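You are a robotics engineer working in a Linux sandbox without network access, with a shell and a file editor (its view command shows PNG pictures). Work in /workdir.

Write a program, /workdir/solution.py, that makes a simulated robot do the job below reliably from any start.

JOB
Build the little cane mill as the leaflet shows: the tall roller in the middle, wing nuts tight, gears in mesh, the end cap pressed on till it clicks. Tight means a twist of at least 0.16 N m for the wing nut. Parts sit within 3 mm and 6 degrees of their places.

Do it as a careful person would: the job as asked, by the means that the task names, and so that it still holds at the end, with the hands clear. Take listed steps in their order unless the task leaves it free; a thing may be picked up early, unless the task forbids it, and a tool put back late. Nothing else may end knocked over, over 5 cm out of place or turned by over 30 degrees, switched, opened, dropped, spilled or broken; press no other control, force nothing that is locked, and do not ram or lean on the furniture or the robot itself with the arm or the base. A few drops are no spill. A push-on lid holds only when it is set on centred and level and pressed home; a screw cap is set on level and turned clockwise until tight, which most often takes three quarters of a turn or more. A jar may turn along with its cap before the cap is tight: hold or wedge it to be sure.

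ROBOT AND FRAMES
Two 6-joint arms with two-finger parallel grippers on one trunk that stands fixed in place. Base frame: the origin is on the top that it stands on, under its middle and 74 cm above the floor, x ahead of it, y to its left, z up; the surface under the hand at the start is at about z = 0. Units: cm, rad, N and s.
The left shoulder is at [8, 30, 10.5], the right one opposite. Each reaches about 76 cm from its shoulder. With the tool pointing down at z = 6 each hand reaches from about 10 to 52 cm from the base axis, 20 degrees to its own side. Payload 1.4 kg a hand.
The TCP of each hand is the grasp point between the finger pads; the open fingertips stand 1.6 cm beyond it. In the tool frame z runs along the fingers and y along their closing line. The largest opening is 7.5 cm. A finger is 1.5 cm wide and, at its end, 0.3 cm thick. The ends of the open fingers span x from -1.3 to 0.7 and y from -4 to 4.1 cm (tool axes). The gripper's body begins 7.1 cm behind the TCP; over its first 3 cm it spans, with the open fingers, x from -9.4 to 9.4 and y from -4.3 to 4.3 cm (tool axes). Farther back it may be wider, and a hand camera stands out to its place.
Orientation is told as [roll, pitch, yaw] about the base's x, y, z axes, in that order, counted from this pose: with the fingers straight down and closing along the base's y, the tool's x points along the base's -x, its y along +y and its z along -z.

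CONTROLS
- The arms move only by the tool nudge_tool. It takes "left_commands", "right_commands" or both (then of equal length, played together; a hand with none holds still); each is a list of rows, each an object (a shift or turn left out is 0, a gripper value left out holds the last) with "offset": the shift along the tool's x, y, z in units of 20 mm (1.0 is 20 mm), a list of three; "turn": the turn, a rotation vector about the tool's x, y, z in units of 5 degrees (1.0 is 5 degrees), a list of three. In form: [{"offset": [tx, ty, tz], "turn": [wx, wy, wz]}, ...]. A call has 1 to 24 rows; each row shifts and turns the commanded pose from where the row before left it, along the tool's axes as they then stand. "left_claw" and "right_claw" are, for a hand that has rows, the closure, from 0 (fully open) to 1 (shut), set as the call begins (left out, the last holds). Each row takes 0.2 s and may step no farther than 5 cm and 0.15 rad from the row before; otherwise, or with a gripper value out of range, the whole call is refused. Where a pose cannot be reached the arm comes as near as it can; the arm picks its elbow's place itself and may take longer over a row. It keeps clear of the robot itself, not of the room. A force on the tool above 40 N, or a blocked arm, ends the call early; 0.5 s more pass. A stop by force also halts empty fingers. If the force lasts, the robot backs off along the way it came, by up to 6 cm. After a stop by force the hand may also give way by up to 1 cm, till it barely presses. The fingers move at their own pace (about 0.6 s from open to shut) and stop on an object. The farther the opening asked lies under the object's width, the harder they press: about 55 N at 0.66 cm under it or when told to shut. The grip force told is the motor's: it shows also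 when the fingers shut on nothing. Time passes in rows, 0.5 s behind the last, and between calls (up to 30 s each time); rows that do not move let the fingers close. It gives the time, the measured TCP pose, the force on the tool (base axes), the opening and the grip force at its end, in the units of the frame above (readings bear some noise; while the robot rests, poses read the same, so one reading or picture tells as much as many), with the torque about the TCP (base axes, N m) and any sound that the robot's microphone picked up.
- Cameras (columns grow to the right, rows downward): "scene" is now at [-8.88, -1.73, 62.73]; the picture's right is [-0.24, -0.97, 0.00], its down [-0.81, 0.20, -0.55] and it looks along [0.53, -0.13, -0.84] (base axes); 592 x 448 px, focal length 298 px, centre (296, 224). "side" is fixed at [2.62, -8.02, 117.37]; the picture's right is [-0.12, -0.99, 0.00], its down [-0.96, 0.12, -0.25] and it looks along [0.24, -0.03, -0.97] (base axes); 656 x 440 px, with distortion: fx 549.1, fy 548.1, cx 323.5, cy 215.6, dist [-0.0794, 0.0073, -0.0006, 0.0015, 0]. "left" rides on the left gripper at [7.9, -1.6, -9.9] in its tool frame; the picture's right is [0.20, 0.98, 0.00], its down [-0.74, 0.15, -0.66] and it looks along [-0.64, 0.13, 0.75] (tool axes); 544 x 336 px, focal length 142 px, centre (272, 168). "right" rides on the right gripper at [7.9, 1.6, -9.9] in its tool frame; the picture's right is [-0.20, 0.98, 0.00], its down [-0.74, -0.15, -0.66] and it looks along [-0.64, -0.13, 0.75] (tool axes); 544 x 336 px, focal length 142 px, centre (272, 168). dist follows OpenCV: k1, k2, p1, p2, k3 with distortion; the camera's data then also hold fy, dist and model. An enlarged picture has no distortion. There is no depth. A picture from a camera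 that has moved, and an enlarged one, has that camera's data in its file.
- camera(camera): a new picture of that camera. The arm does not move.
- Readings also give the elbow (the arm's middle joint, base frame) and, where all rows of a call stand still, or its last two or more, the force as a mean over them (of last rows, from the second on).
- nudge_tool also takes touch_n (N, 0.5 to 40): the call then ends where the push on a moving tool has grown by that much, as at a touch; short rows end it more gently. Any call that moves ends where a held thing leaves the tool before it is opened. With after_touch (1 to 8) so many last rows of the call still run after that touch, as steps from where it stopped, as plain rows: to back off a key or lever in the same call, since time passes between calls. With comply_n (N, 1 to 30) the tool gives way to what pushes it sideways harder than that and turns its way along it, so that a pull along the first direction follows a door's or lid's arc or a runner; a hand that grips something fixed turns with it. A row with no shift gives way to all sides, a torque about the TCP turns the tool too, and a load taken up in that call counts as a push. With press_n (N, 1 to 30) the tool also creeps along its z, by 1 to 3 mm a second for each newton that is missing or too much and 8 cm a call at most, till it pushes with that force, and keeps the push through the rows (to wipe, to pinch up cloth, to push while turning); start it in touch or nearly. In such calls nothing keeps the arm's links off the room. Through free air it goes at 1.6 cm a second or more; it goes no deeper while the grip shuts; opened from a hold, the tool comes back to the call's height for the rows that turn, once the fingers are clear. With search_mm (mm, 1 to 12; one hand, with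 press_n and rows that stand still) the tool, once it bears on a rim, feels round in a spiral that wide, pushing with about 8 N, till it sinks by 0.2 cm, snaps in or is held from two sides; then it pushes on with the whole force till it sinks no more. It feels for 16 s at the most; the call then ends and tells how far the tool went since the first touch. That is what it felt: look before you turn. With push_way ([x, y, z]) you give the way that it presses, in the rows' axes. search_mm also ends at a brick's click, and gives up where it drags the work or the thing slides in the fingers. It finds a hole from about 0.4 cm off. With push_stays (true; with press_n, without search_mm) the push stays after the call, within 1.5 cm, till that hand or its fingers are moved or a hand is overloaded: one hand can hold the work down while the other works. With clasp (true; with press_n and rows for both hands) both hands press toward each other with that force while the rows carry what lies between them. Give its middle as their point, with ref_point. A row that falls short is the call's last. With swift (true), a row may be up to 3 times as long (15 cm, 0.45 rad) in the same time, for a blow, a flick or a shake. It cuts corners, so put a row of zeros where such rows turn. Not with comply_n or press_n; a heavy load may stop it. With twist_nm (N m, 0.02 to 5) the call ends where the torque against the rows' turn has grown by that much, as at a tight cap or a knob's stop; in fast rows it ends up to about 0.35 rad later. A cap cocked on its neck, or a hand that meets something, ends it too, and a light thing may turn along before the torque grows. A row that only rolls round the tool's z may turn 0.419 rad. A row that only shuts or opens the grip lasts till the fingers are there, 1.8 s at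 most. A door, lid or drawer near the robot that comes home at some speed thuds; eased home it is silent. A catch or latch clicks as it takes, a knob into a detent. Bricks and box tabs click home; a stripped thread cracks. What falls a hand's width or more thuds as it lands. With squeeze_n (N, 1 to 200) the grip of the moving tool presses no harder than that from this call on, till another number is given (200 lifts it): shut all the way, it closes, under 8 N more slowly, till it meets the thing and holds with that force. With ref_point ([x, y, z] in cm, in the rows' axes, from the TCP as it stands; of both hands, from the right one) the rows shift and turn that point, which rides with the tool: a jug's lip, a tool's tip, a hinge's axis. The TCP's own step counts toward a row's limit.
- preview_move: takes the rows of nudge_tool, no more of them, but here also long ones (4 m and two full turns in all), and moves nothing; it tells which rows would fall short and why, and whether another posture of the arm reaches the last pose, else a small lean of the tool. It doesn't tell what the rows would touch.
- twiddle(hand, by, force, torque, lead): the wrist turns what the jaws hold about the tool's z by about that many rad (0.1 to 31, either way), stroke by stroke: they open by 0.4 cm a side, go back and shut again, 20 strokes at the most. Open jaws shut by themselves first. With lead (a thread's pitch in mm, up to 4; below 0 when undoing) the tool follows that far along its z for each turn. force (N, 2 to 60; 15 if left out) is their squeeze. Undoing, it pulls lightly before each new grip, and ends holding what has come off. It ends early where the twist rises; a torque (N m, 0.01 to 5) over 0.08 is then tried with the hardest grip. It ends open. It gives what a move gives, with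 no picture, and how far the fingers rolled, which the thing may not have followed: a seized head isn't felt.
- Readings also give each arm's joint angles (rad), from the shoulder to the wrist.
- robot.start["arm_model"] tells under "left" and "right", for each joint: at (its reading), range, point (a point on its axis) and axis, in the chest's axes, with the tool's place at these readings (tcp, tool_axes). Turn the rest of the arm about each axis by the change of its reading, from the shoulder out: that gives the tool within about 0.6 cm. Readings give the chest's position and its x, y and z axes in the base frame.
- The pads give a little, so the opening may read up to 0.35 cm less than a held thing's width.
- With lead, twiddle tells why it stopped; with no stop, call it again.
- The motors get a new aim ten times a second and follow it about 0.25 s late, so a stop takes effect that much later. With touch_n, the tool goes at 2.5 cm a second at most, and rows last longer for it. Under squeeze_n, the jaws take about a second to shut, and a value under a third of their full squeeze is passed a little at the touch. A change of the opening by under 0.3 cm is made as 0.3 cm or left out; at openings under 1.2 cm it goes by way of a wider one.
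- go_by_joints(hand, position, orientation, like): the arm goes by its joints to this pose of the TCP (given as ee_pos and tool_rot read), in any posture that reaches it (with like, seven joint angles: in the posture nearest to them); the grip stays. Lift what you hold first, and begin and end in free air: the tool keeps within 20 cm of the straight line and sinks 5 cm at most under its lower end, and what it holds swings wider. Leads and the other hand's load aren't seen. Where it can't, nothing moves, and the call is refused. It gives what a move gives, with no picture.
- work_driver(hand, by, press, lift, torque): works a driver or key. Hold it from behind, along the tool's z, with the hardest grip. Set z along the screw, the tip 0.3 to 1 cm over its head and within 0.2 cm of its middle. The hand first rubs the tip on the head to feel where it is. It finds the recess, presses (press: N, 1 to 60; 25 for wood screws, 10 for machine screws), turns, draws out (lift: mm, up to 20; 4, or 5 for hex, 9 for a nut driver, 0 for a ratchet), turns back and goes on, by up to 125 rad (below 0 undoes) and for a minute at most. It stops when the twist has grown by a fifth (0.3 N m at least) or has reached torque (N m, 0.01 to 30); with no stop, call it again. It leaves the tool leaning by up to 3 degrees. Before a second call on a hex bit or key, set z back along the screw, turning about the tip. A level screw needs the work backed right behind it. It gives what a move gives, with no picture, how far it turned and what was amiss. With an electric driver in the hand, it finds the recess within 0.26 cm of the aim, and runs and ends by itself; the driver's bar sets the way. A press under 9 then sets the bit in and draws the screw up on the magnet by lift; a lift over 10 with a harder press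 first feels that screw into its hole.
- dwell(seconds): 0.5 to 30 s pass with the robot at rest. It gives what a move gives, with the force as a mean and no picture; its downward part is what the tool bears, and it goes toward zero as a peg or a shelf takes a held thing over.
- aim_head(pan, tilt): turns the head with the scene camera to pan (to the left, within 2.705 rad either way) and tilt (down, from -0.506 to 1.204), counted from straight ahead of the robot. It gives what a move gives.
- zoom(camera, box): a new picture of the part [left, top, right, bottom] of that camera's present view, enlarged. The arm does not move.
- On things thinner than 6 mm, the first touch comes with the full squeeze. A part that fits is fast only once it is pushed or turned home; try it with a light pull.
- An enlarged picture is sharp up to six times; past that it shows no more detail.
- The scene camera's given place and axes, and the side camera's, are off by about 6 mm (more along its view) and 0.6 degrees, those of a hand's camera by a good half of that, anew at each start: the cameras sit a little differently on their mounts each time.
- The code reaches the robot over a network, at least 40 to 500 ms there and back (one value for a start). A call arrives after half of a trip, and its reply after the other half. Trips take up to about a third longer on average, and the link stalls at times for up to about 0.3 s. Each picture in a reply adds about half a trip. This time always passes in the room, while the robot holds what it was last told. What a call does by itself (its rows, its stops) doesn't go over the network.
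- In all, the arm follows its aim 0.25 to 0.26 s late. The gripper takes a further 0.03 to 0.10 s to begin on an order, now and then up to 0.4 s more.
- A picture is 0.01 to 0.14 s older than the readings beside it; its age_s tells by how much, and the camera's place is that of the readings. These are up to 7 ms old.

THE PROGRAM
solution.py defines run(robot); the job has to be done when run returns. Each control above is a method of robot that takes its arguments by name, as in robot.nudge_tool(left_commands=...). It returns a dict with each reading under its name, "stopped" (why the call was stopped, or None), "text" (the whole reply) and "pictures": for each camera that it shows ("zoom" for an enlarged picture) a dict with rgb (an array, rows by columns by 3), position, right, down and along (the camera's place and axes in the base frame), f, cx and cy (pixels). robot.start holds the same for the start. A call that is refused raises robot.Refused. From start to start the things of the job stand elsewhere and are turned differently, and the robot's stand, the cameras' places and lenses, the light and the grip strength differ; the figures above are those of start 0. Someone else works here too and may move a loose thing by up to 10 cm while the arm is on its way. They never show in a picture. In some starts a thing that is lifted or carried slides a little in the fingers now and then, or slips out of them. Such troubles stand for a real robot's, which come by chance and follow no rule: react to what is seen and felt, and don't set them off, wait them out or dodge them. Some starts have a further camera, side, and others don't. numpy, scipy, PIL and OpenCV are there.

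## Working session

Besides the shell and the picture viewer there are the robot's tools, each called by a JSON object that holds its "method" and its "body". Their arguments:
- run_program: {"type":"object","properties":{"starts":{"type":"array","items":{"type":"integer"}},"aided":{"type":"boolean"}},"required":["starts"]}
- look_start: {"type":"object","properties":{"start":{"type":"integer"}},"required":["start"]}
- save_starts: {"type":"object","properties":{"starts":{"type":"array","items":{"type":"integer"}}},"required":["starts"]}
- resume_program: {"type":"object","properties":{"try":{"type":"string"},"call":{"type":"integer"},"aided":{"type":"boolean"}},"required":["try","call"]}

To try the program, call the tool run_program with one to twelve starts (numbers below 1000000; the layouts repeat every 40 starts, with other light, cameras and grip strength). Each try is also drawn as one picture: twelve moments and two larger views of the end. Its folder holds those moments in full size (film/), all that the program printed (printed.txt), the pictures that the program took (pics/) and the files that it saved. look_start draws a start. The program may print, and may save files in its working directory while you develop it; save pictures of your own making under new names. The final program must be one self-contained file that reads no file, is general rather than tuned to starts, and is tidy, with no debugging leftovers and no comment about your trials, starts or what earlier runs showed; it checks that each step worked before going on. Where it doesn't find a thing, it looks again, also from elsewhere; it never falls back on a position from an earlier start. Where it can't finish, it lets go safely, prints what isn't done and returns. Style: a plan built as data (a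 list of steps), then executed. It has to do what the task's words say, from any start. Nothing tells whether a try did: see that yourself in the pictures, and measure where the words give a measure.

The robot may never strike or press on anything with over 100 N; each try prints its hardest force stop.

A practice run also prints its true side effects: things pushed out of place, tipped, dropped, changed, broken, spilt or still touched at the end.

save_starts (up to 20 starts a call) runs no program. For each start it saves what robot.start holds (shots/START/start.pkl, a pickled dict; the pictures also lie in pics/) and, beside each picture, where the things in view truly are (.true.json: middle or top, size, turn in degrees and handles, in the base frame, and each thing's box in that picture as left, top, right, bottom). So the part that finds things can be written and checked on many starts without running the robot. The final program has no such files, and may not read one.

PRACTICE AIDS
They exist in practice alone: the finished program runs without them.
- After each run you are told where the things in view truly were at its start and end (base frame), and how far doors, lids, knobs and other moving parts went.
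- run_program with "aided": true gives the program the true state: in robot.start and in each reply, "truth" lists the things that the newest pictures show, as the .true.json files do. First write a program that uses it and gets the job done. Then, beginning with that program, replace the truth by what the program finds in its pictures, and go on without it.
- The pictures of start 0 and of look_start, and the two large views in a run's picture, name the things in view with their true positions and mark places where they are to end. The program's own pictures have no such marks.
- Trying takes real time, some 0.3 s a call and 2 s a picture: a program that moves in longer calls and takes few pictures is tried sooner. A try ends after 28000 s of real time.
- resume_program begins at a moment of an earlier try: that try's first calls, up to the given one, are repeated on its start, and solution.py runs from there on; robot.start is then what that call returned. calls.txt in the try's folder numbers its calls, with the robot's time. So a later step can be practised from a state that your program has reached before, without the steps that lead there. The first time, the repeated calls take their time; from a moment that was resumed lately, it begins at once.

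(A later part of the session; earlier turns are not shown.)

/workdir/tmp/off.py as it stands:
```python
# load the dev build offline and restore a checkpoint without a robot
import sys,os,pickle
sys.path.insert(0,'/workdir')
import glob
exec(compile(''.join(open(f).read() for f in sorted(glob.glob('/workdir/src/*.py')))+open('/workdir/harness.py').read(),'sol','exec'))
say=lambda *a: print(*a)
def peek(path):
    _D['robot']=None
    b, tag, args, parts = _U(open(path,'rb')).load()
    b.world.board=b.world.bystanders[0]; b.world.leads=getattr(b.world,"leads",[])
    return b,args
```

View /workdir/tmp/m.png

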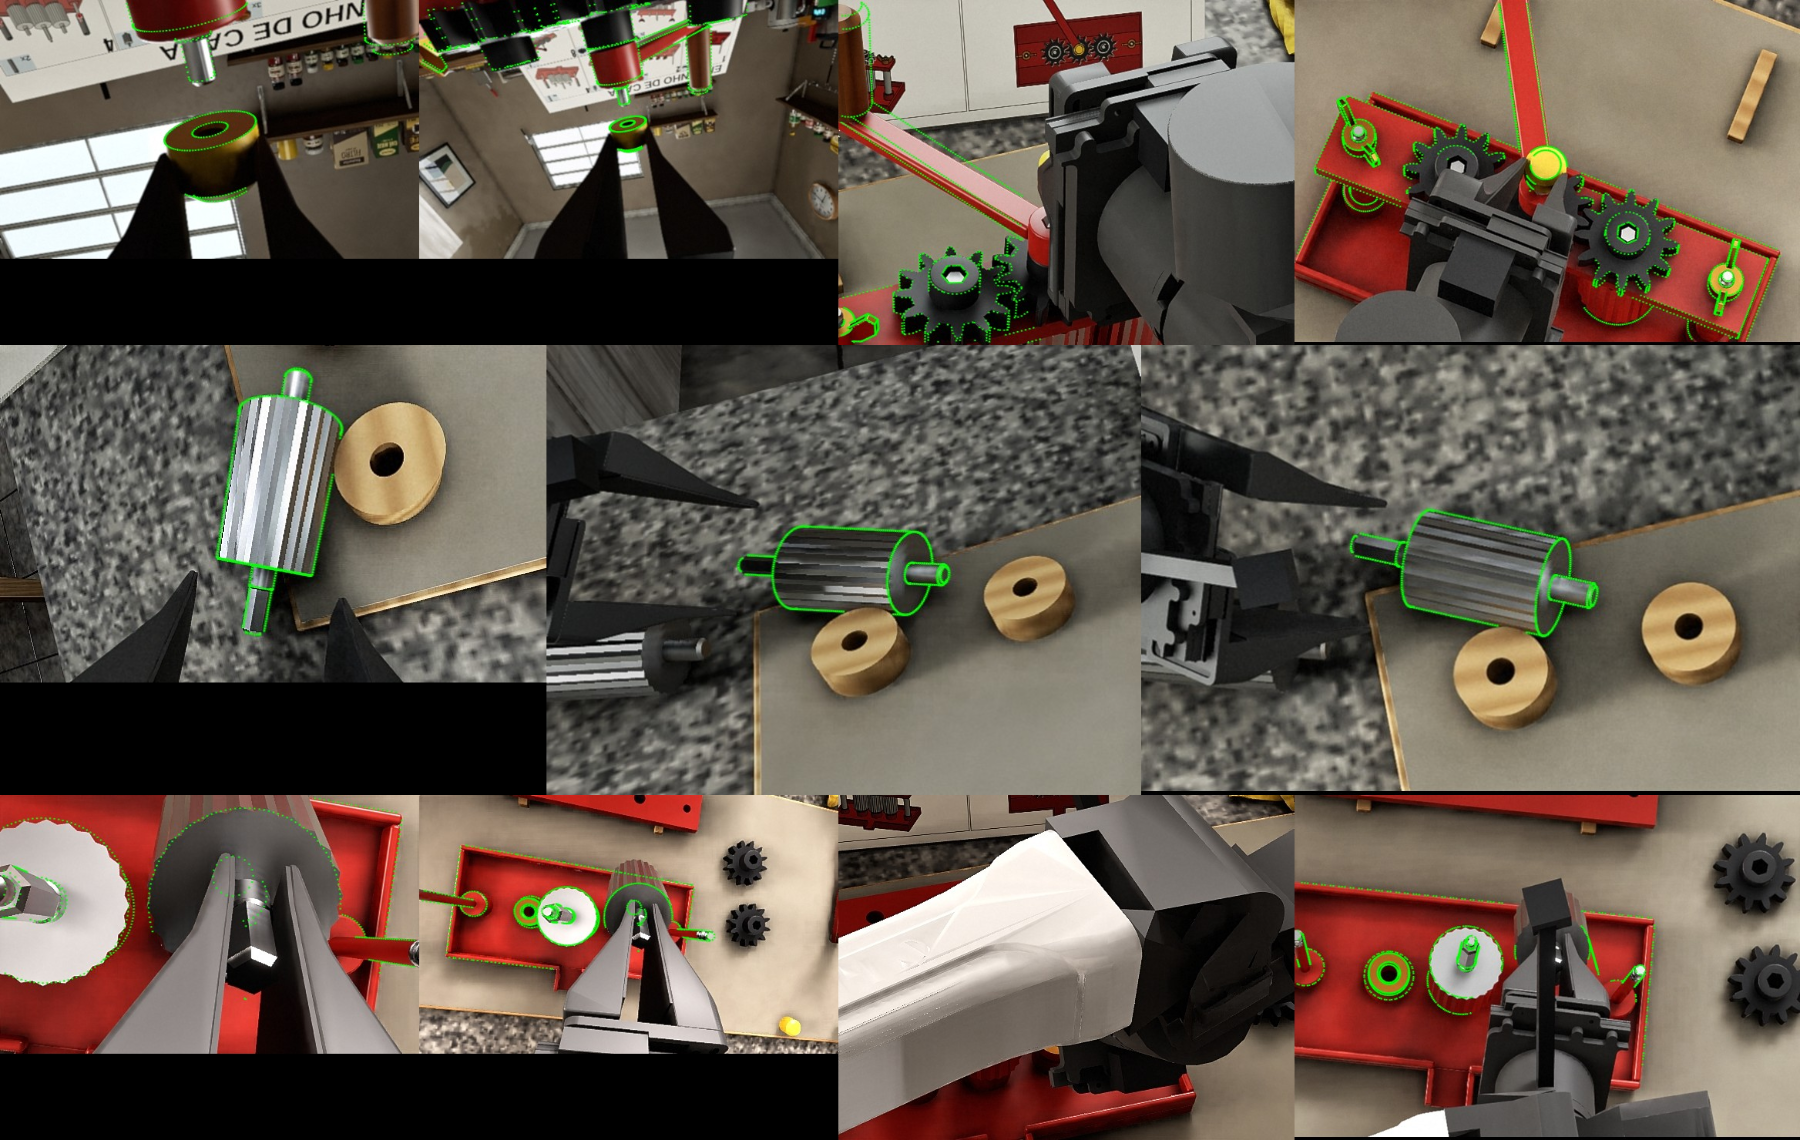

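```bash
cd /workdir && awk '$1>=480 && $1<=520' runs/042_start126/log.txt | grep -v "still\|down" | cut -c1-200 | head -20; echo; awk '$1>=700 && $1<=760' runs/042_start126/log.txt | grep -v "still\|stroke\|stop" | cut -c1-230 | head -40; echo; awk '$1>=895 && $1<=930' runs/042_start131/log.txt | grep -v "still" | cut -c1-230 | head -20; python3 tmp/why.py runs/042_start135/ck/0696.pkl "wing nut" 2>&1 | tail -12; ls runs/042_start135/ck | tail -8
```

```text
 481 1505 seen spacer [0.61 0.53] [0.61 0.74 0.  ] [246, 137, 0] place [-0.    0.    0.04] [ 0.16  0.02 -0.  ] tool [-0.1   0.05 -0.02] 0.2
 482 1507 TRUE [([32.5, -11.2, 7.6], -102.0, 0), ([32.5, -32.9, 7.6], -147.0, 0)]
 482 1507 CK step put on the bridge
 484 1509 mill 0.71 [156, 212] [-0.02  0.01 -0.  ] -0.01
 484 1510 route put on the bridge right 3.6 [14.99 -0.    1.31] tilt 1 w 4.6 lean 20 [0.   0.74 1.57]
 488 1517 sight bridge [0.73 0.8  0.64] [323, 450, 320] part [-0.    0.    0.02] tool [-0.05  0.02 -0.14]
 492 1521 at grip None [0.02 0.04 0.05] open 6.37/6.40 [4.4, -0.5, 0.4]
 493 1527 gripped 4.57 of 4.60 59.0 [-2.0, -0.4, 0.1]
 494 1533 lifted [0.2, 0.5, -4.3] 4.57 [ 0.1  -0.01  3.19] [-0.11  0.11 -0.04 -0.18 -0.3  -0.05]
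 497 1537 held bridge [0.62 0.  ] [0.62 0.76 0.64] [148, 332, 275] place [0.04 0.04 0.04] [0.11 0.17 0.29] tool [-0.02 -0.01 -0.08] 0.1
 497 1537 TROUBLE cannot unpack non-iterable NoneType object Traceback (most recent call last):
 497 1537 CK step put on the bridge
 504 1559 opened [-0.09 -0.08 -0.02] [-0.15 -0.39 -0.03]
 509 1568 mill 0.69 [263, 375] [-0.01  0.   -0.  ] -0.00

 702 2464 at grip None [-0.02  0.08  0.01] open 5.98/6.00 [-1.5, 4.4, 0.0]
 703 2466 gripped 4.07 of 4.15 59.9 [0.3, 1.3, 0.2]
 704 2469 lifted [0.5, -0.5, -2.5] 4.07 [0.05 0.08 3.07] [ 0.12  0.13  0.12 -0.02  0.03  0.12]
 707 2472 held wing nut [0.59 0.  ] [0.59 0.   0.54] [356, 0, 226] place [0.01 0.02 0.03] [-0.17  0.36 -0.24] tool [ 0.01 -0.02 -0.01] 0.0
 712 2494    down 0 [-0.04  0.02  1.67] [-0.13  0.05 -0.06] [-0.6, -0.2, 0.3] 
 713 2496    down 0 [-0.12 -0.02  0.53] [-0.25  0.04 -0.06] [1.2, 3.5, 1.1] 
 714 2499    down 0 [0.02 0.06 0.16] [-0.01 -0.03 -0.13] [-2.3, -3.9, 1.4] 
 715 2505    down 0 [0.02 0.06 0.18] [-0.01 -0.03 -0.13] [-1.7, -2.2, 2.8] 
 716 2512    down 3 [-0.03  0.07  0.08] [-0.   -0.12 -0.13] [-4.3, -5.4, 1.7] 
 718 2523 opened [-0.06  0.09  0.08] [-0.01 -0.11  0.01]
 719 2525 route start the left wing nut left 6.0 [ 2.   40.    0.89] tilt 90 w 4.2 lean 40 [0.   1.06 2.38]
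 725 2538 sight wing nut [0.44 0.36 0.43] [437, 217, 450] part [ 0.3  -0.07 -0.07] tool [ 0.26 -0.08  0.35]
 725 2568 route start the left wing nut left 7.6 [ 2.31 39.93  0.83] tilt 89 w 4.0 lean 39 [0.29 1.02 2.38]
 729 2591 sight wing nut [0.44 0.45 0.46] [450, 213, 447] part [-0.   -0.01 -0.03] tool [ 0.05  0.02 -0.21]
 733 2601 at grip None [-0.01 -0.04  0.15] open 5.69/5.80 [0.9, -0.1, 0.9]
 734 2611 gripped 3.96 of 4.05 58.2 [2.0, 1.1, 0.5]
 735 2616 lifted [0.5, 0.6, -1.2] 3.96 [0.08 0.09 3.05] [ 0.06  0.22 -0.08 -0.22 -0.28  0.11]
 738 2619 held wing nut [0.44 0.  ] [0.44 0.42 0.48] [378, 177, 382] place [-0.04  0.06 -0.12] [0.03 1.95 0.41] tool [-0.02 -0.03 -0.02] 0.4
 740 2627 CK over start the left wing nut
 744 2631 held wing nut [0.5  0.49] [0.55 0.41 0.   0.  ] [363, 181, 0, 0] place [ 0.05 -0.03 -0.08] [-0.95 -0.9  -1.73] tool [-0.09 -0.11 -0.06] 0.5
 744 2631   off [-0.18  0.26  0.77] [-0.62 -0.69 -2.15]
 751 2640 held wing nut [0.47 0.5 ] [0.51 0.39 0.   0.  ] [367, 183, 0, 0] place [ 0.  0. -0.] [-0.15  0.04  0.21] tool [0.05 0.05 0.  ] 0.2
 751 2641   off [ 0.   -0.04  0.31] [0.   0.1  0.42]
 751 2641 CK lined
 752 2644    down 0 [-0.06  0.02  0.71] [0.12 0.17 0.32] [0.6, -2.1, -0.6] 
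 753 2649    down 0 [-0.04  0.05 -0.07] [ 0.76 -0.06 -0.79] [1.5, -2.1, 2.8] 
 754 2658 TROUBLE the wing nut slipped out of the fingers 
 754 2658 CK step start the left wing nut
 759 2669 mill 0.69 [202, 224] [-0.01  0.03 -0.  ] -0.01

 895 2749 TRUE [([17.9, -29.1, 1.1], 8.0, 0), ([32.5, -22.8, 13.3], -141.0, 0)]
 895 2749 CK step start the left wing nut
 897 2751 mill 0.67 [257, 199] [-0.02  0.02 -0.  ] -0.09
 897 2783 route start the left wing nut right 9.0 [-14.44 -17.12  -0.2 ] tilt 4 w 4.2 lean 4 [0.   0.04 2.9 ]
 901 2805 sight wing nut [0.53 0.59 0.5 ] [446, 446, 126] part [-0.2   0.01 -0.05] tool [0.12 0.01 0.12]
 907 2809 at grip None [-0.14  0.02 -3.83] open 5.95/6.00 [1.0, -0.5, 1.3]
 908 2810 gripped 0.00 of 4.15 40.7 [-0.3, 0.1, 0.4]
 910 2811 TROUBLE the grip on the wing nut missed 
 910 2811 CK step start the left wing nut
 913 2816 mill 0.68 [257, 283] [-0.02  0.02 -0.  ] -0.05
 927 2826 mill 0.68 [257, 283] [-0.02  0.02 -0.  ] -0.06
 927 2827 TROUBLE no wing nut is within reach 
 927 2827 CK step start the left wing nut
 929 2829 mill 0.68 [257, 283] [-0.02  0.02 -0.  ] -0.06
runs/042_start135/ck/0696.pkl wing nut [-15.4  -11.05  -0.47] axis [-1.   -0.07 -0.  ] leaflet [22.27  0.38] -1 stand [-31.93  12.26]
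    left ik 0 {}
    right ik 142 {4.05: (71, 2, 98), 4.15: (71, 18, 99)}
    right ground 13 {4.05: (13, 2, 25)}
    right fix3 11 {4.05: (11, 2, 25)}
    right self 1 {4.05: (1, 5, 5)}
0613.pkl
0623.pkl
0634.pkl
0696.pkl
0698.pkl
0718.pkl
0734.pkl
0750.pkl
```

```bash
cd /workdir && wc -l src/*.py && cat src/a_geo.py src/b_shape.py src/c_fit.py
```

```text
   177 src/a_geo.py
   156 src/b_shape.py
   272 src/c_fit.py
   286 src/d_kit.py
   279 src/e_arm.py
   184 src/f_world.py
   382 src/g_eyes.py
   239 src/h_plan.py
    40 src/i_steps.py
   363 src/j_hands.py
   258 src/k_build.py
  2636 total
import copy
import itertools
import math
import re
from dataclasses import dataclass
from functools import lru_cache

import cv2
import numpy as np
from scipy import ndimage, optimize, spatial
from scipy.spatial.transform import Rotation

# ---------------------------------------------------------------- rigid motions (cm, rad)

X, Y, Z = np.eye(3)
DEG = math.pi / 180
TOOL_DOWN = np.diag([-1.0, 1.0, -1.0])


def unit(v):
    v = np.asarray(v, float)
    return v / max(np.linalg.norm(v), 1e-12)


def cross(a, b):
    a, b = np.asarray(a, float), np.asarray(b, float)
    return a[..., [1, 2, 0]] * b[..., [2, 0, 1]] - a[..., [2, 0, 1]] * b[..., [1, 2, 0]]


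def rot(v):
    """Rotation matrix of a rotation vector."""
    return cv2.Rodrigues(np.asarray(v, float).reshape(3, 1))[0]


def rotvec(R):
    return Rotation.from_matrix(R[:3, :3]).as_rotvec()


def pose(p=(0, 0, 0), R=None):
    T = np.eye(4)
    T[:3, 3] = p
    if R is not None:
        T[:3, :3] = R
    return T


def spin(angle):
    return pose(R=rot(Z * angle))


def inv(T):
    return pose(-T[:3, :3].T @ T[:3, 3], T[:3, :3].T)


def apply(T, pts):
    return np.asarray(pts, float) @ T[:3, :3].T + T[:3, 3]


def shifted(T, d):
    return pose(T[:3, 3] + d, T[:3, :3])


def turned(T, v, about):
    """T turned by the rotation vector v round the point `about`."""
    R = rot(v)
    return pose(about + R @ (T[:3, 3] - about), R @ T[:3, :3])


def blend(A, B, s):
    R = A[:3, :3] @ rot(s * rotvec(A[:3, :3].T @ B[:3, :3]))
    return pose(A[:3, 3] + s * (B[:3, 3] - A[:3, 3]), R)


def gap(A, B):
    """Distance and angle between two poses."""
    return np.linalg.norm(A[:3, 3] - B[:3, 3]), np.linalg.norm(rotvec(A[:3, :3].T @ B[:3, :3]))


def swing(a, b):
    """The shortest rotation vector that takes direction a to b."""
    axis = cross(a, b)
    if np.linalg.norm(axis) < 1e-9 and np.dot(a, b) < 0:
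        return math.pi * unit(cross(a, X if abs(a[0]) < 0.9 else Y))
    return unit(axis) * math.atan2(np.linalg.norm(axis), np.dot(a, b))


def angle_between(a, b):
    return math.atan2(np.linalg.norm(cross(a, b)), np.dot(a, b))


def wrap(angle, period=2 * math.pi):
    return (angle + period / 2) % period - period / 2


def heading(v):
    return math.atan2(v[1], v[0])


def frame(p, z, y):
    """Pose at p with the given z axis, its y axis as near to y as can be."""
    z = unit(z)
    x = unit(cross(y, z))
    return pose(p, np.column_stack([x, cross(z, x), z]))


# ---------------------------------------------------------------- the arms' kinematics

ARM_BASE = {"left": np.array([6.0, 30.0, 10.5]), "right": np.array([6.0, -30.0, 10.5])}
SHOULDER_OUT, UPPER_ARM, FOREARM, FOREARM_BEND = 2.0, 26.4, 25.224, 0.2402
WRIST_LINK, HAND_LENGTH, HAND_OFFSET = 7.4, 16.63, 4.4
JOINT_LOW = np.array([-2.58, -1.53, 0.035, -1.535, -1.535, -2.059])
JOINT_HIGH = np.array([2.58, 2.05, 3.05, 1.535, 1.535, 2.059])


def _turns(axis, a):
    R = np.zeros(np.shape(a) + (3, 3))
    i, j = (axis + 1) % 3, (axis + 2) % 3
    R[..., axis, axis] = 1
    R[..., i, i] = R[..., j, j] = np.cos(a)
    R[..., j, i] = np.sin(a)
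    R[..., i, j] = -np.sin(a)
    return R


def chain(side, q):
    """Joint points (..., 6, 3), joint axes (..., 6, 3) and the tool pose (..., 4, 4)."""
    q = np.asarray(q, float)
    R1 = _turns(2, q[..., 0])
    out, across = R1[..., 0], R1[..., 1]
    up = np.broadcast_to(Z, out.shape)

    def along(angle):
        return out * np.sin(angle)[..., None] + up * np.cos(angle)[..., None]

    pitch = q[..., 1] + q[..., 2] + q[..., 3]
    base = np.broadcast_to(ARM_BASE[side], out.shape)
    shoulder = base + SHOULDER_OUT * out
    elbow = shoulder + UPPER_ARM * along(q[..., 1])
    bend = elbow + FOREARM * along(q[..., 1] + q[..., 2] - FOREARM_BEND)
    wrist = bend + WRIST_LINK * along(pitch)
    R4 = R1 @ _turns(1, pitch)
    R = R4 @ _turns(0, q[..., 4]) @ _turns(2, q[..., 5])
    T = np.zeros(q.shape[:-1] + (4, 4))
    T[..., :3, :3], T[..., 3, 3] = R, 1
    T[..., :3, 3] = wrist + HAND_LENGTH * R[..., 2] + HAND_OFFSET * R[..., 0]
    points = np.stack([base, shoulder, elbow, bend, wrist, wrist], -2)
    axes = np.stack([up, across, across, across, R4[..., 0], R[..., 2]], -2)
    return points, axes, T


def joints_for(side, T):
    """Joint angles (..., 6) for tool poses (..., 4, 4), and how far inside their limits they lie."""
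    x, z = T[..., :3, 0], T[..., :3, 2]
    w = T[..., :3, 3] - HAND_LENGTH * z - HAND_OFFSET * x - ARM_BASE[side]
    q1 = np.arctan2(w[..., 1], w[..., 0])
    c, s = np.cos(q1), np.sin(q1)
    pitch = np.arctan2(z[..., 0] * c + z[..., 1] * s, z[..., 2]) % (2 * math.pi)
    pitch = np.where(pitch > 5.5, pitch - 2 * math.pi, pitch)
    q5 = np.arcsin(np.clip(z[..., 0] * s - z[..., 1] * c, -1, 1))
    r = np.hypot(w[..., 0], w[..., 1]) - SHOULDER_OUT - WRIST_LINK * np.sin(pitch)
    h = w[..., 2] - WRIST_LINK * np.cos(pitch)
    fold = (r * r + h * h - UPPER_ARM ** 2 - FOREARM ** 2) / (2 * UPPER_ARM * FOREARM)
    knee = np.arccos(np.clip(fold, -1, 1))
    q2 = np.arctan2(r, h) - np.arctan2(FOREARM * np.sin(knee), UPPER_ARM + FOREARM * np.cos(knee))
    q3 = knee + FOREARM_BEND
    R5 = _turns(2, q1) @ _turns(1, pitch) @ _turns(0, q5)
    q6 = np.arctan2((R5[..., 1] * x).sum(-1), (R5[..., 0] * x).sum(-1))
    q = np.stack([q1, q2, q3, pitch - q2 - q3, q5, q6], -1)
    room = np.minimum(q - JOINT_LOW, JOINT_HIGH - q).min(-1)
    return q, np.minimum(room, np.where(fold < 1, knee - 0.25, -fold))


def read_pose(reply, side):
    R = Rotation.from_euler("xyz", reply[side + "_tool_rot"]).as_matrix() @ TOOL_DOWN
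    return pose(reply[side + "_ee_pos"], R)


# ---------------------------------------------------------------- shapes: solids and their edges

GREY, COLOURED, OUTLINE = 0, 1, 2
CHANNEL_WEIGHTS = np.array([[1.0, 1.0, 1.0], [0.45, 1.6, 1.6], [0.1, 1.8, 0.6]], np.float32)


def polygon(r, n, first=0.0):
    a = first + np.arange(n) * 2 * math.pi / n
    return np.column_stack([r * np.cos(a), r * np.sin(a)])


class Shape:
    """A union of cylinders and convex blocks, with the edges that a picture shows of it."""

    def __init__(self, step=0.12, paint=GREY):
        self.step, self.paint = step, paint
        self.samples, self.sides, self.rods, self.blocks, self.hulls = [], [], [], [], []

    def _add(self, pts, dirs, paint=None, mouth=(0, 0, 0, 0)):
        tail = np.tile([*mouth, self.paint if paint is None else paint], (len(pts), 1))
        self.samples.append(np.hstack([pts, np.broadcast_to(dirs, pts.shape), tail]))

    def line(self, a, b, paint=None):
        a, b = np.asarray(a, float), np.asarray(b, float)
        n = max(1, round(np.linalg.norm(b - a) / self.step))
        self._add(a + np.outer((np.arange(n) + 0.5) / n, b - a), unit(b - a), paint)

    def loop(self, pts, paint=None):
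        for a, b in zip(pts, np.roll(pts, -1, 0)):
            self.line(a, b, paint)

    def circle(self, r, z, at=(0, 0), mouth=None, step=None):
        """A round edge; with mouth = (radius, z) it lies in a recess and shows only through that."""
        n = max(16, round(2 * math.pi * r / (step or self.step)))
        a = (np.arange(n) + 0.5) * 2 * math.pi / n
        c, s = np.cos(a), np.sin(a)
        pts = np.column_stack([at[0] + r * c, at[1] + r * s, np.full(n, z)])
        self._add(pts, np.column_stack([-s, c, 0 * a]), None, (*at, mouth[1], mouth[0]) if mouth else (0, 0, 0, 0))

    def rod(self, a, b, r, solid=True, sides=True, paint=None):
        a, b = np.asarray(a, float), np.asarray(b, float)
        u, length = unit(b - a), np.linalg.norm(b - a)
        if solid:
            self.rods.append([*a, *u, length, r])
            ring = polygon(r, 16) @ rot(swing(Z, u))[:, :2].T
            self.hulls.append(np.vstack([a + ring, b + ring]))
        if sides:
            n = max(1, round(length / self.step))
            for s in (np.arange(n) + 0.5) / n:
                self.sides.append([*(a + s * (b - a)), *u, r, self.paint if paint is None else paint])

    def drum(self, r, z0, z1, at=(0, 0), rims=(True, True), sides=True, step=None):
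        self.rod((*at, z0), (*at, z1), r, sides=sides)
        for z, drawn in zip((z0, z1), rims):
            if drawn:
                self.circle(r, z, at, step=step)

    def block(self, bottom, top, edges=True):
        """A convex solid between two faces whose corners match."""
        bottom, top = np.asarray(bottom, float), np.asarray(top, float)
        corners = np.vstack([bottom, top])
        planes = np.unique(np.round(spatial.ConvexHull(corners).equations, 4), axis=0)
        self.blocks.append(planes)
        self.hulls.append(corners)
        if edges:
            self.loop(bottom)
            self.loop(top)
            for a, b in zip(bottom, top):
                self.line(a, b)

    def prism(self, outline, z0, z1, edges=True):
        self.block([(*p, z0) for p in outline], [(*p, z1) for p in outline], edges)

    def box(self, x0, x1, y0, y1, z0, z1, edges=True):
        self.prism([(x0, y0), (x1, y0), (x1, y1), (x0, y1)], z0, z1, edges)

    def finish(self):
        self.samples = np.vstack(self.samples) if self.samples else np.zeros((0, 11))
        self.sides, self.rods = np.reshape(self.sides, (-1, 8)), np.reshape(self.rods, (-1, 8))
        most = max([len(b) for b in self.blocks], default=1)
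        self.blocks = np.reshape([np.resize(b, (most, 4)) for b in self.blocks], (-1, most, 4))
        ends = np.vstack(self.hulls + [self.samples[:, :3]])
        self.centre, self.half = (ends.min(0) + ends.max(0)) / 2, (ends.max(0) - ends.min(0)) / 2
        self.radius = np.linalg.norm(self.half)
        return self

    def crossed(self, start, way, grow=-0.03, ahead=1.0):
        """Which of the rays start + t * way, 0 < t < ahead, pass through the solid."""
        hit = np.zeros(len(start), bool)
        if len(self.rods):
            a, u, length, r = self.rods[:, :3], self.rods[:, 3:6], self.rods[:, 6], self.rods[:, 7] + grow
            oz, dz = start @ u.T - (a * u).sum(1), way @ u.T
            dz = np.where(abs(dz) < 1e-9, 1e-9, dz)
            A = np.maximum((way * way).sum(1)[:, None] - dz * dz, 1e-9)
            B = (start * way).sum(1)[:, None] - way @ a.T - oz * dz
            C = (start * start).sum(1)[:, None] - 2 * start @ a.T + (a * a).sum(1) - oz * oz - r * r
            root = np.sqrt(np.maximum(B * B - A * C, 0))
            t0, t1 = (-grow - oz) / dz, (length + grow - oz) / dz
            enter = np.maximum(np.maximum((-B - root) / A, np.minimum(t0, t1)), 0)
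            leave = np.minimum(np.minimum((-B + root) / A, np.maximum(t0, t1)), ahead)
            hit |= (enter < leave).any(1)
        if len(self.blocks):
            normals = self.blocks[..., :3].reshape(-1, 3)
            size = (len(start),) + self.blocks.shape[:2]
            out = (start @ normals.T).reshape(size) + self.blocks[..., 3] - grow
            rate = (way @ normals.T).reshape(size)
            rate = np.where(abs(rate) < 1e-9, 1e-9, rate)
            t = -out / rate
            enter = np.where(rate < 0, t, 0).max(2)
            leave = np.where(rate > 0, t, ahead).min(2)
            hit |= (np.maximum(enter, 0) < np.minimum(leave, ahead)).any(1)
        return hit

    def distance(self, pts):
        """How far points lie from the solid (for blocks, at least how far); negative inside."""
        best = np.full(len(pts), np.inf)
        if len(self.rods):
            a, u, length, r = self.rods[:, :3], self.rods[:, 3:6], self.rods[:, 6], self.rods[:, 7]
            z = pts @ u.T - (a * u).sum(1)
            square = (pts * pts).sum(1)[:, None] - 2 * pts @ a.T + (a * a).sum(1) - z * z
            side, end = np.sqrt(np.maximum(square, 0)) - r, np.maximum(-z, z - length)
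            d = np.hypot(np.maximum(side, 0), np.maximum(end, 0)) + np.minimum(np.maximum(side, end), 0)
            best = d.min(1)
        if len(self.blocks):
            out = (pts @ self.blocks[..., :3].reshape(-1, 3).T).reshape((len(pts),) + self.blocks.shape[:2])
            best = np.minimum(best, (out + self.blocks[..., 3]).max(2).min(1))
        return best

    def edges_from(self, eye, thin=1):
        """Points, directions and paints of the edges that an eye (in the shape's frame) sees."""
        S, rods = self.samples[::thin], self.sides[::thin]
        pts, dirs, paints = S[:, :3], S[:, 3:6], S[:, 10]
        start, seen = pts.copy(), np.ones(len(S), bool)
        deep = S[:, 9] > 0
        if deep.any():
            way = eye - pts[deep]
            t = (S[deep, 8] - pts[deep, 2]) / np.where(abs(way[:, 2]) < 1e-6, 1e-6, way[:, 2])
            start[deep] += t[:, None] * way
            seen[deep] = (t > 0) & (np.linalg.norm(start[deep, :2] - S[deep, 6:8], axis=1) < S[deep, 9])
        if len(rods):
            u, r = rods[:, 3:6], rods[:, 6:7]
            e = eye - rods[:, :3]
            e -= (e * u).sum(1)[:, None] * u
            far = np.maximum(np.linalg.norm(e, axis=1)[:, None], 1e-6)
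            k = np.minimum(r / far, 1)
            near, aside = rods[:, :3] + r * k * e / far, r * np.sqrt(1 - k * k) * cross(u, e / far)
            limbs = np.vstack([near + aside, near - aside])
            pts, start = np.vstack([pts, limbs]), np.vstack([start, limbs])
            dirs, paints = np.vstack([dirs, u, u]), np.hstack([paints, rods[:, 7], rods[:, 7]])
            seen = np.hstack([seen, k[:, 0] < 1, k[:, 0] < 1])
        seen &= ~self.crossed(start, eye - start)
        rim = seen & (paints == OUTLINE)
        seen[rim] = ~self.crossed(pts[rim], pts[rim] - eye)
        return pts[seen], dirs[seen], paints[seen].astype(int)


# ---------------------------------------------------------------- fitting shapes to pictures


class View:
    """A picture with the pose C of its camera, and what may hide things in it: (shape, pose) pairs."""

    def __init__(self, picture, C, camera="", covers=(), grey=None):
        self.rgb = np.ascontiguousarray(picture["rgb"][..., :3])
        self.f, self.centre = picture["f"], np.array([picture["cx"], picture["cy"]]) - 0.5
        self.C, self.camera, self.covers = C, camera, list(covers)
        self.size = np.array(self.rgb.shape[1::-1])
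        self.grey, self._levels = grey, {}

    def level(self, blur):
        """Brightness and two colour differences, smoothed."""
        if blur not in self._levels:
            mix = np.array([[0.33, 0.4, 0.27], [0.6, -0.6, 0.0], [0.25, 0.35, -0.6]], np.float32)
            self._levels[blur] = cv2.GaussianBlur(self.rgb.astype(np.float32) @ mix.T, (0, 0), blur)
        return self._levels[blur]

    def pixels(self, seen):
        """Pixels of points given in the camera's frame."""
        return self.f * seen[..., :2] / np.maximum(seen[..., 2:], 0.5) + self.centre

    def project(self, pts):
        return self.pixels(apply(inv(self.C), pts))

    def scale(self, point):
        """Pixels to the cm at a point."""
        return self.f / max(apply(inv(self.C), point)[2], 1.0)

    def rays(self, uv):
        flat = (np.asarray(uv, float) - self.centre) / self.f
        return np.concatenate([flat, np.ones(flat.shape[:-1] + (1,))], -1) @ self.C[:3, :3].T

    def on_plane(self, uv, z):
        way = self.rays(uv)
        return self.C[:3, 3] + way * ((z - self.C[2, 3]) / way[..., 2])[..., None]

    def inside(self, uv, margin=3):
        return ((uv > margin) & (uv < self.size - 1 - margin)).all(-1)


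def camera_pose(picture):
    R = np.column_stack([picture["right"], picture["down"], picture["along"]])
    left, _, right = np.linalg.svd(R)
    return pose(picture["position"], left @ right)


def covered(pts, eye, covers, grow=0.05):
    """Which world points the (shape, pose) pairs hide from the eye."""
    hidden = np.zeros(len(pts), bool)
    if not len(pts):
        return hidden
    way = eye - pts
    square = (way * way).sum(1)
    for shape, T in covers:
        off = apply(T, shape.centre) - pts
        t = np.clip((off * way).sum(1) / square, 0, 1)
        near = ~hidden & (np.linalg.norm(off - t[:, None] * way, axis=1) < shape.radius + 0.3)
        if near.any():
            lift = pts[near] + way[near] * (0.25 / np.sqrt(square[near]))[:, None]
            hidden[near] = shape.crossed(apply(inv(T), lift), way[near] @ T[:3, :3], grow)
    return hidden


class Unknown:
    """A pose to be found: a first guess, and how far it may shift (cm) and turn (degrees)."""

    def __init__(self, T, shift, turn, axes=None, about=None):
        self.guess, self.T, self.x = T, T, np.zeros(6)
        axes = np.eye(3) if axes is None else axes
        self.about = T[:3, 3] if about is None else np.asarray(about, float)
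        self.spread = np.zeros((6, 6))
        self.spread[:3, :3] = axes * shift
        self.spread[3:, 3:] = axes * np.multiply(turn, DEG)

    def at(self, x):
        d = self.spread @ x
        return shifted(turned(self.guess, d[3:], self.about), d[:3])


class Sighting:
    """A shape in a view. Its pose and the camera's are chains of fixed and unknown poses."""

    def __init__(self, view, shape, links, camera=None, covers=(), most=450, weight=1.0, pitch=2.5):
        self.view, self.shape, self.links = view, shape, links
        self.camera = camera or [view.C]
        self.covers, self.most, self.weight, self.pitch, self.length = list(covers), most, weight, pitch, 0.0

    @staticmethod
    def _product(links):
        T = np.eye(4)
        for link in links:
            T = T @ (link.T if isinstance(link, Unknown) else link)
        return T

    def relative(self):
        return inv(self._product(self.camera)) @ self._product(self.links)

    def trace(self, hide=True):
        """The visible edge points in the camera's frame, their pixels, normals and paints."""
        view, C, T = self.view, self._product(self.camera), self._product(self.links)
        M = inv(C) @ T
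        eye = inv(M)[:3, 3]
        spacing = self.shape.step * view.f / max(np.linalg.norm(eye - self.shape.centre), 5)
        thin = max(1, int(self.pitch / spacing))
        pts, dirs, paints = self.shape.edges_from(eye, thin)
        seen, dirs = apply(M, pts), dirs @ M[:3, :3].T
        uv = view.pixels(seen)
        along = dirs[:, :2] - seen[:, :2] * dirs[:, 2:] / np.maximum(seen[:, 2:], 0.5)
        length = np.linalg.norm(along, axis=1)
        keep = np.flatnonzero((seen[:, 2] > 2) & view.inside(uv) & (length > 0.2))
        if hide:
            keep = keep[~covered(apply(T, pts[keep]), C[:3, 3], self.covers)]
            keep = keep[~covered(apply(view.C, seen[keep]), view.C[:3, 3], view.covers, 0.15)]
        self.length = length[keep].clip(0, 1).sum() * thin * self.shape.step
        if len(keep) > self.most:
            keep = keep[np.linspace(0, len(keep) - 1, self.most).astype(int)]
        along = along[keep] / length[keep, None]
        return seen[keep], uv[keep], np.column_stack([-along[:, 1], along[:, 0]]), paints[keep]


PROFILE = 14


def edge_profiles(view, uv, normals, paints, pitch):
    """How strong an edge of the right direction is at each step along the normals, from 0 to 1."""
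    image = view.level(0.7 if pitch < 1.3 else 1.2 if pitch < 2.6 else 2.4)
    steps = np.arange(-PROFILE - 1, PROFILE + 2) * pitch
    along = np.column_stack([normals[:, 1], -normals[:, 0]]) * max(1.6, pitch)
    at = uv[:, None, None] + along[:, None, None] * np.array([-1, 0, 1])[:, None, None]
    at = (at + normals[:, None, None] * steps[:, None]).reshape(len(uv), -1, 2).astype(np.float32)
    strip = cv2.remap(image, at, None, cv2.INTER_LINEAR, borderMode=cv2.BORDER_REPLICATE)
    strip = strip.reshape(len(uv), 3, -1, 3)
    light = strip[:, 1, 1:-1, 0]
    strip = strip * CHANNEL_WEIGHTS[paints][:, None, None]
    across = np.linalg.norm((strip[:, :, 2:] - strip[:, :, :-2]).mean(1), axis=-1) / (2 * min(pitch, 1.5))
    askew = np.linalg.norm(strip[:, 2, 1:-1] - strip[:, 0, 1:-1], axis=-1) / (2 * max(1.6, pitch))
    clutter = ndimage.uniform_filter1d(askew, 7, axis=1)
    clean = np.maximum(across - 0.7 * askew, 0)
    return across, clean / (clean + 1.5 + 0.02 * light + 1.5 * clutter)


def edge_peaks(across, strength):
    """Sub-step places of the edges along each profile, and their strengths (0 where there is none)."""
    low, mid, high = across[:, :-2], across[:, 1:-1], across[:, 2:]
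    peak = (mid >= low) & (mid > high)
    bend = np.where(peak, low - 2 * mid + high, -1) - 1e-6
    places = np.arange(-PROFILE + 1, PROFILE) + np.where(peak, 0.5 * (low - high) / bend, 0)
    nearby = ndimage.maximum_filter1d(mid, 9, axis=1) + 1e-6
    return places, np.where(peak, strength[:, 1:-1] ** 2 * np.sqrt(mid / nearby), 0)


class Fit:
    """Moves the unknown poses till the shapes' edges lie on those of the pictures."""

    def __init__(self, sightings, unknowns):
        self.sightings, self.unknowns = sightings, unknowns
        self.x = np.concatenate([unknown.x for unknown in unknowns])
        self.cov = np.eye(len(self.x))
        self.rng = np.random.default_rng(0)
        self.support, self.counts = [0.0] * len(sightings), [0] * len(sightings)

    def _set(self, x):
        for i, unknown in enumerate(self.unknowns):
            unknown.x = x[6 * i:6 * i + 6]
            unknown.T = unknown.at(unknown.x)

    def _twists(self):
        """For each sighting, how its shape moves in the camera's frame with each parameter."""
        now = [inv(s.relative()) for s in self.sightings]
        twists = np.zeros((len(now), 6, len(self.x)))
        for k in range(len(self.x)):
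            self._set(self.x + 1e-4 * (np.arange(len(self.x)) == k))
            for i, s in enumerate(self.sightings):
                D = s.relative() @ now[i]
                twists[i, :, k] = D[0, 3], D[1, 3], D[2, 3], D[2, 1], D[0, 2], D[1, 0]
        self._set(self.x)
        return twists * 1e4

    def _measure(self, spread):
        """Edge profiles of all sightings, wide enough for that covariance, and their Jacobians."""
        rows = []
        for i, (s, twist) in enumerate(zip(self.sightings, self._twists())):
            seen, uv, normals, paints = s.trace()
            self.counts[i] = len(uv)
            if not len(uv):
                continue
            push = np.column_stack([normals, -(normals * seen[:, :2]).sum(1) / seen[:, 2]]) * s.view.f / seen[:, 2:]
            J = np.hstack([push, cross(seen, push)]) @ twist
            reach = 2.5 * np.sqrt(((J @ spread) * J).sum(1).mean())
            pitch = float(np.clip(reach / PROFILE, 0.8, 8))
            places, power = edge_peaks(*edge_profiles(s.view, uv, normals, paints, pitch))
            rows.append((J / pitch, places, power, np.full(len(uv), s.weight), np.full(len(uv), i)))
        return [np.concatenate(column) for column in zip(*rows)] if rows else None

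    def _search(self, J, places, power, weight, spread):
        """The best step among random ones, drawn ever closer round the best so far."""
        few = slice(None, None, max(1, len(J) // 500))
        field = np.pad(ndimage.gaussian_filter1d(power[few], 0.9, axis=1) * 2.25, ((0, 0), (1, 1)))
        field = (np.minimum(field, 0.6) * weight[few, None]).astype(np.float32)
        Jf, base = J[few].astype(np.float32), np.arange(len(field))[:, None] * field.shape[1]
        root = np.linalg.cholesky(spread + 1e-9 * np.eye(len(spread)))

        def merit(steps):
            index = np.clip(Jf @ steps.T.astype(np.float32) + PROFILE + 0.5, 0, field.shape[1] - 1).astype(np.int32)
            return field.ravel()[base + index].sum(0) - 0.002 * len(field) * ((self.x + steps) ** 2).sum(1)

        pool = np.vstack([0 * self.x, self.rng.standard_normal((1500, len(self.x))) @ root.T])
        for scale, kept in ((0.5, 40), (0.3, 20), (0.2, 12), (0.1, 6)):
            best = pool[np.argsort(-merit(pool))[:kept]]
            noise = self.rng.standard_normal((kept * (700 // kept), len(self.x))) @ root.T
            pool = np.vstack([best, np.repeat(best, 700 // kept, 0) + scale * noise])
        return pool[np.argmax(merit(pool))]

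    def _settle(self, J, places, power, weight, step, widths):
        for width in widths:
            pull = power * np.exp(-0.5 * ((places - (J @ step)[:, None]) / width) ** 2)
            target = places[np.arange(len(J)), pull.argmax(1)]
            w = weight * pull.max(1) / (pull.max(1) + 0.15) / (2.5 * width) ** 2
            H = J.T @ (J * w[:, None]) + np.eye(len(step))
            step = np.linalg.solve(H, J.T @ (w * target) - self.x)
        self.cov = np.linalg.inv(H)
        return step

    def run(self, scales=(1.0, 0.35, 0.0)):
        """One round for each scale of the search (in units of the first guess's spread; 0: none)."""
        for scale in scales:
            spread = scale ** 2 * np.eye(len(self.x))
            measured = self._measure(spread)
            if measured is None:
                break
            J, places, power, weight, owner = measured
            step = self._search(J, places, power, weight, spread) if scale else 0 * self.x
            step = self._settle(J, places, power, weight, step, (1.6, 1.2, 1.2, 0.9, 0.9, 0.9))
            self.x = self.x + step
            self._set(self.x)
            hits = (np.sqrt(power) * np.exp(-0.5 * ((places - (J @ step)[:, None]) / 1.2) ** 2)).max(1)
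            self.support = [hits[owner == i].mean() if n else 0.0 for i, n in enumerate(self.counts)]
        return self

    def hunt(self, scales, tries, enough=1.0):
        """Run from ever new starts, round the first guess and round the best fit so far, and keep the best."""
        first, best = self.x, (-np.inf,)
        for attempt in range(tries):
            jump = self.rng.standard_normal(len(first)) * scales[0]
            self.x = first + 0.8 * jump * bool(attempt) if attempt % 2 == 0 else best[1] + 0.4 * jump
            self._set(self.x)
            self.run(scales)
            merit = self.score - 0.002 * (self.x ** 2).sum()
            if merit > best[0]:
                best = (merit, self.x, self.cov, self.support, list(self.counts))
            if best[0] > enough:
                break
        _, self.x, self.cov, self.support, self.counts = best
        self._set(self.x)
        return self

    def score_of(self, sightings):
        """The share of their edges that the pictures bear out."""
        counts = [count * (s in sightings) for s, count in zip(self.sightings, self.counts)]
        return float(np.dot(self.support, counts) / max(sum(counts), 1))

    @property
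    def score(self):
        return self.score_of(self.sightings)

    def doubt(self, unknown):
        """The covariance of an unknown's shift and turn."""
        i = 6 * self.unknowns.index(unknown)
        return unknown.spread @ self.cov[i:i + 6, i:i + 6] @ unknown.spread.T
```

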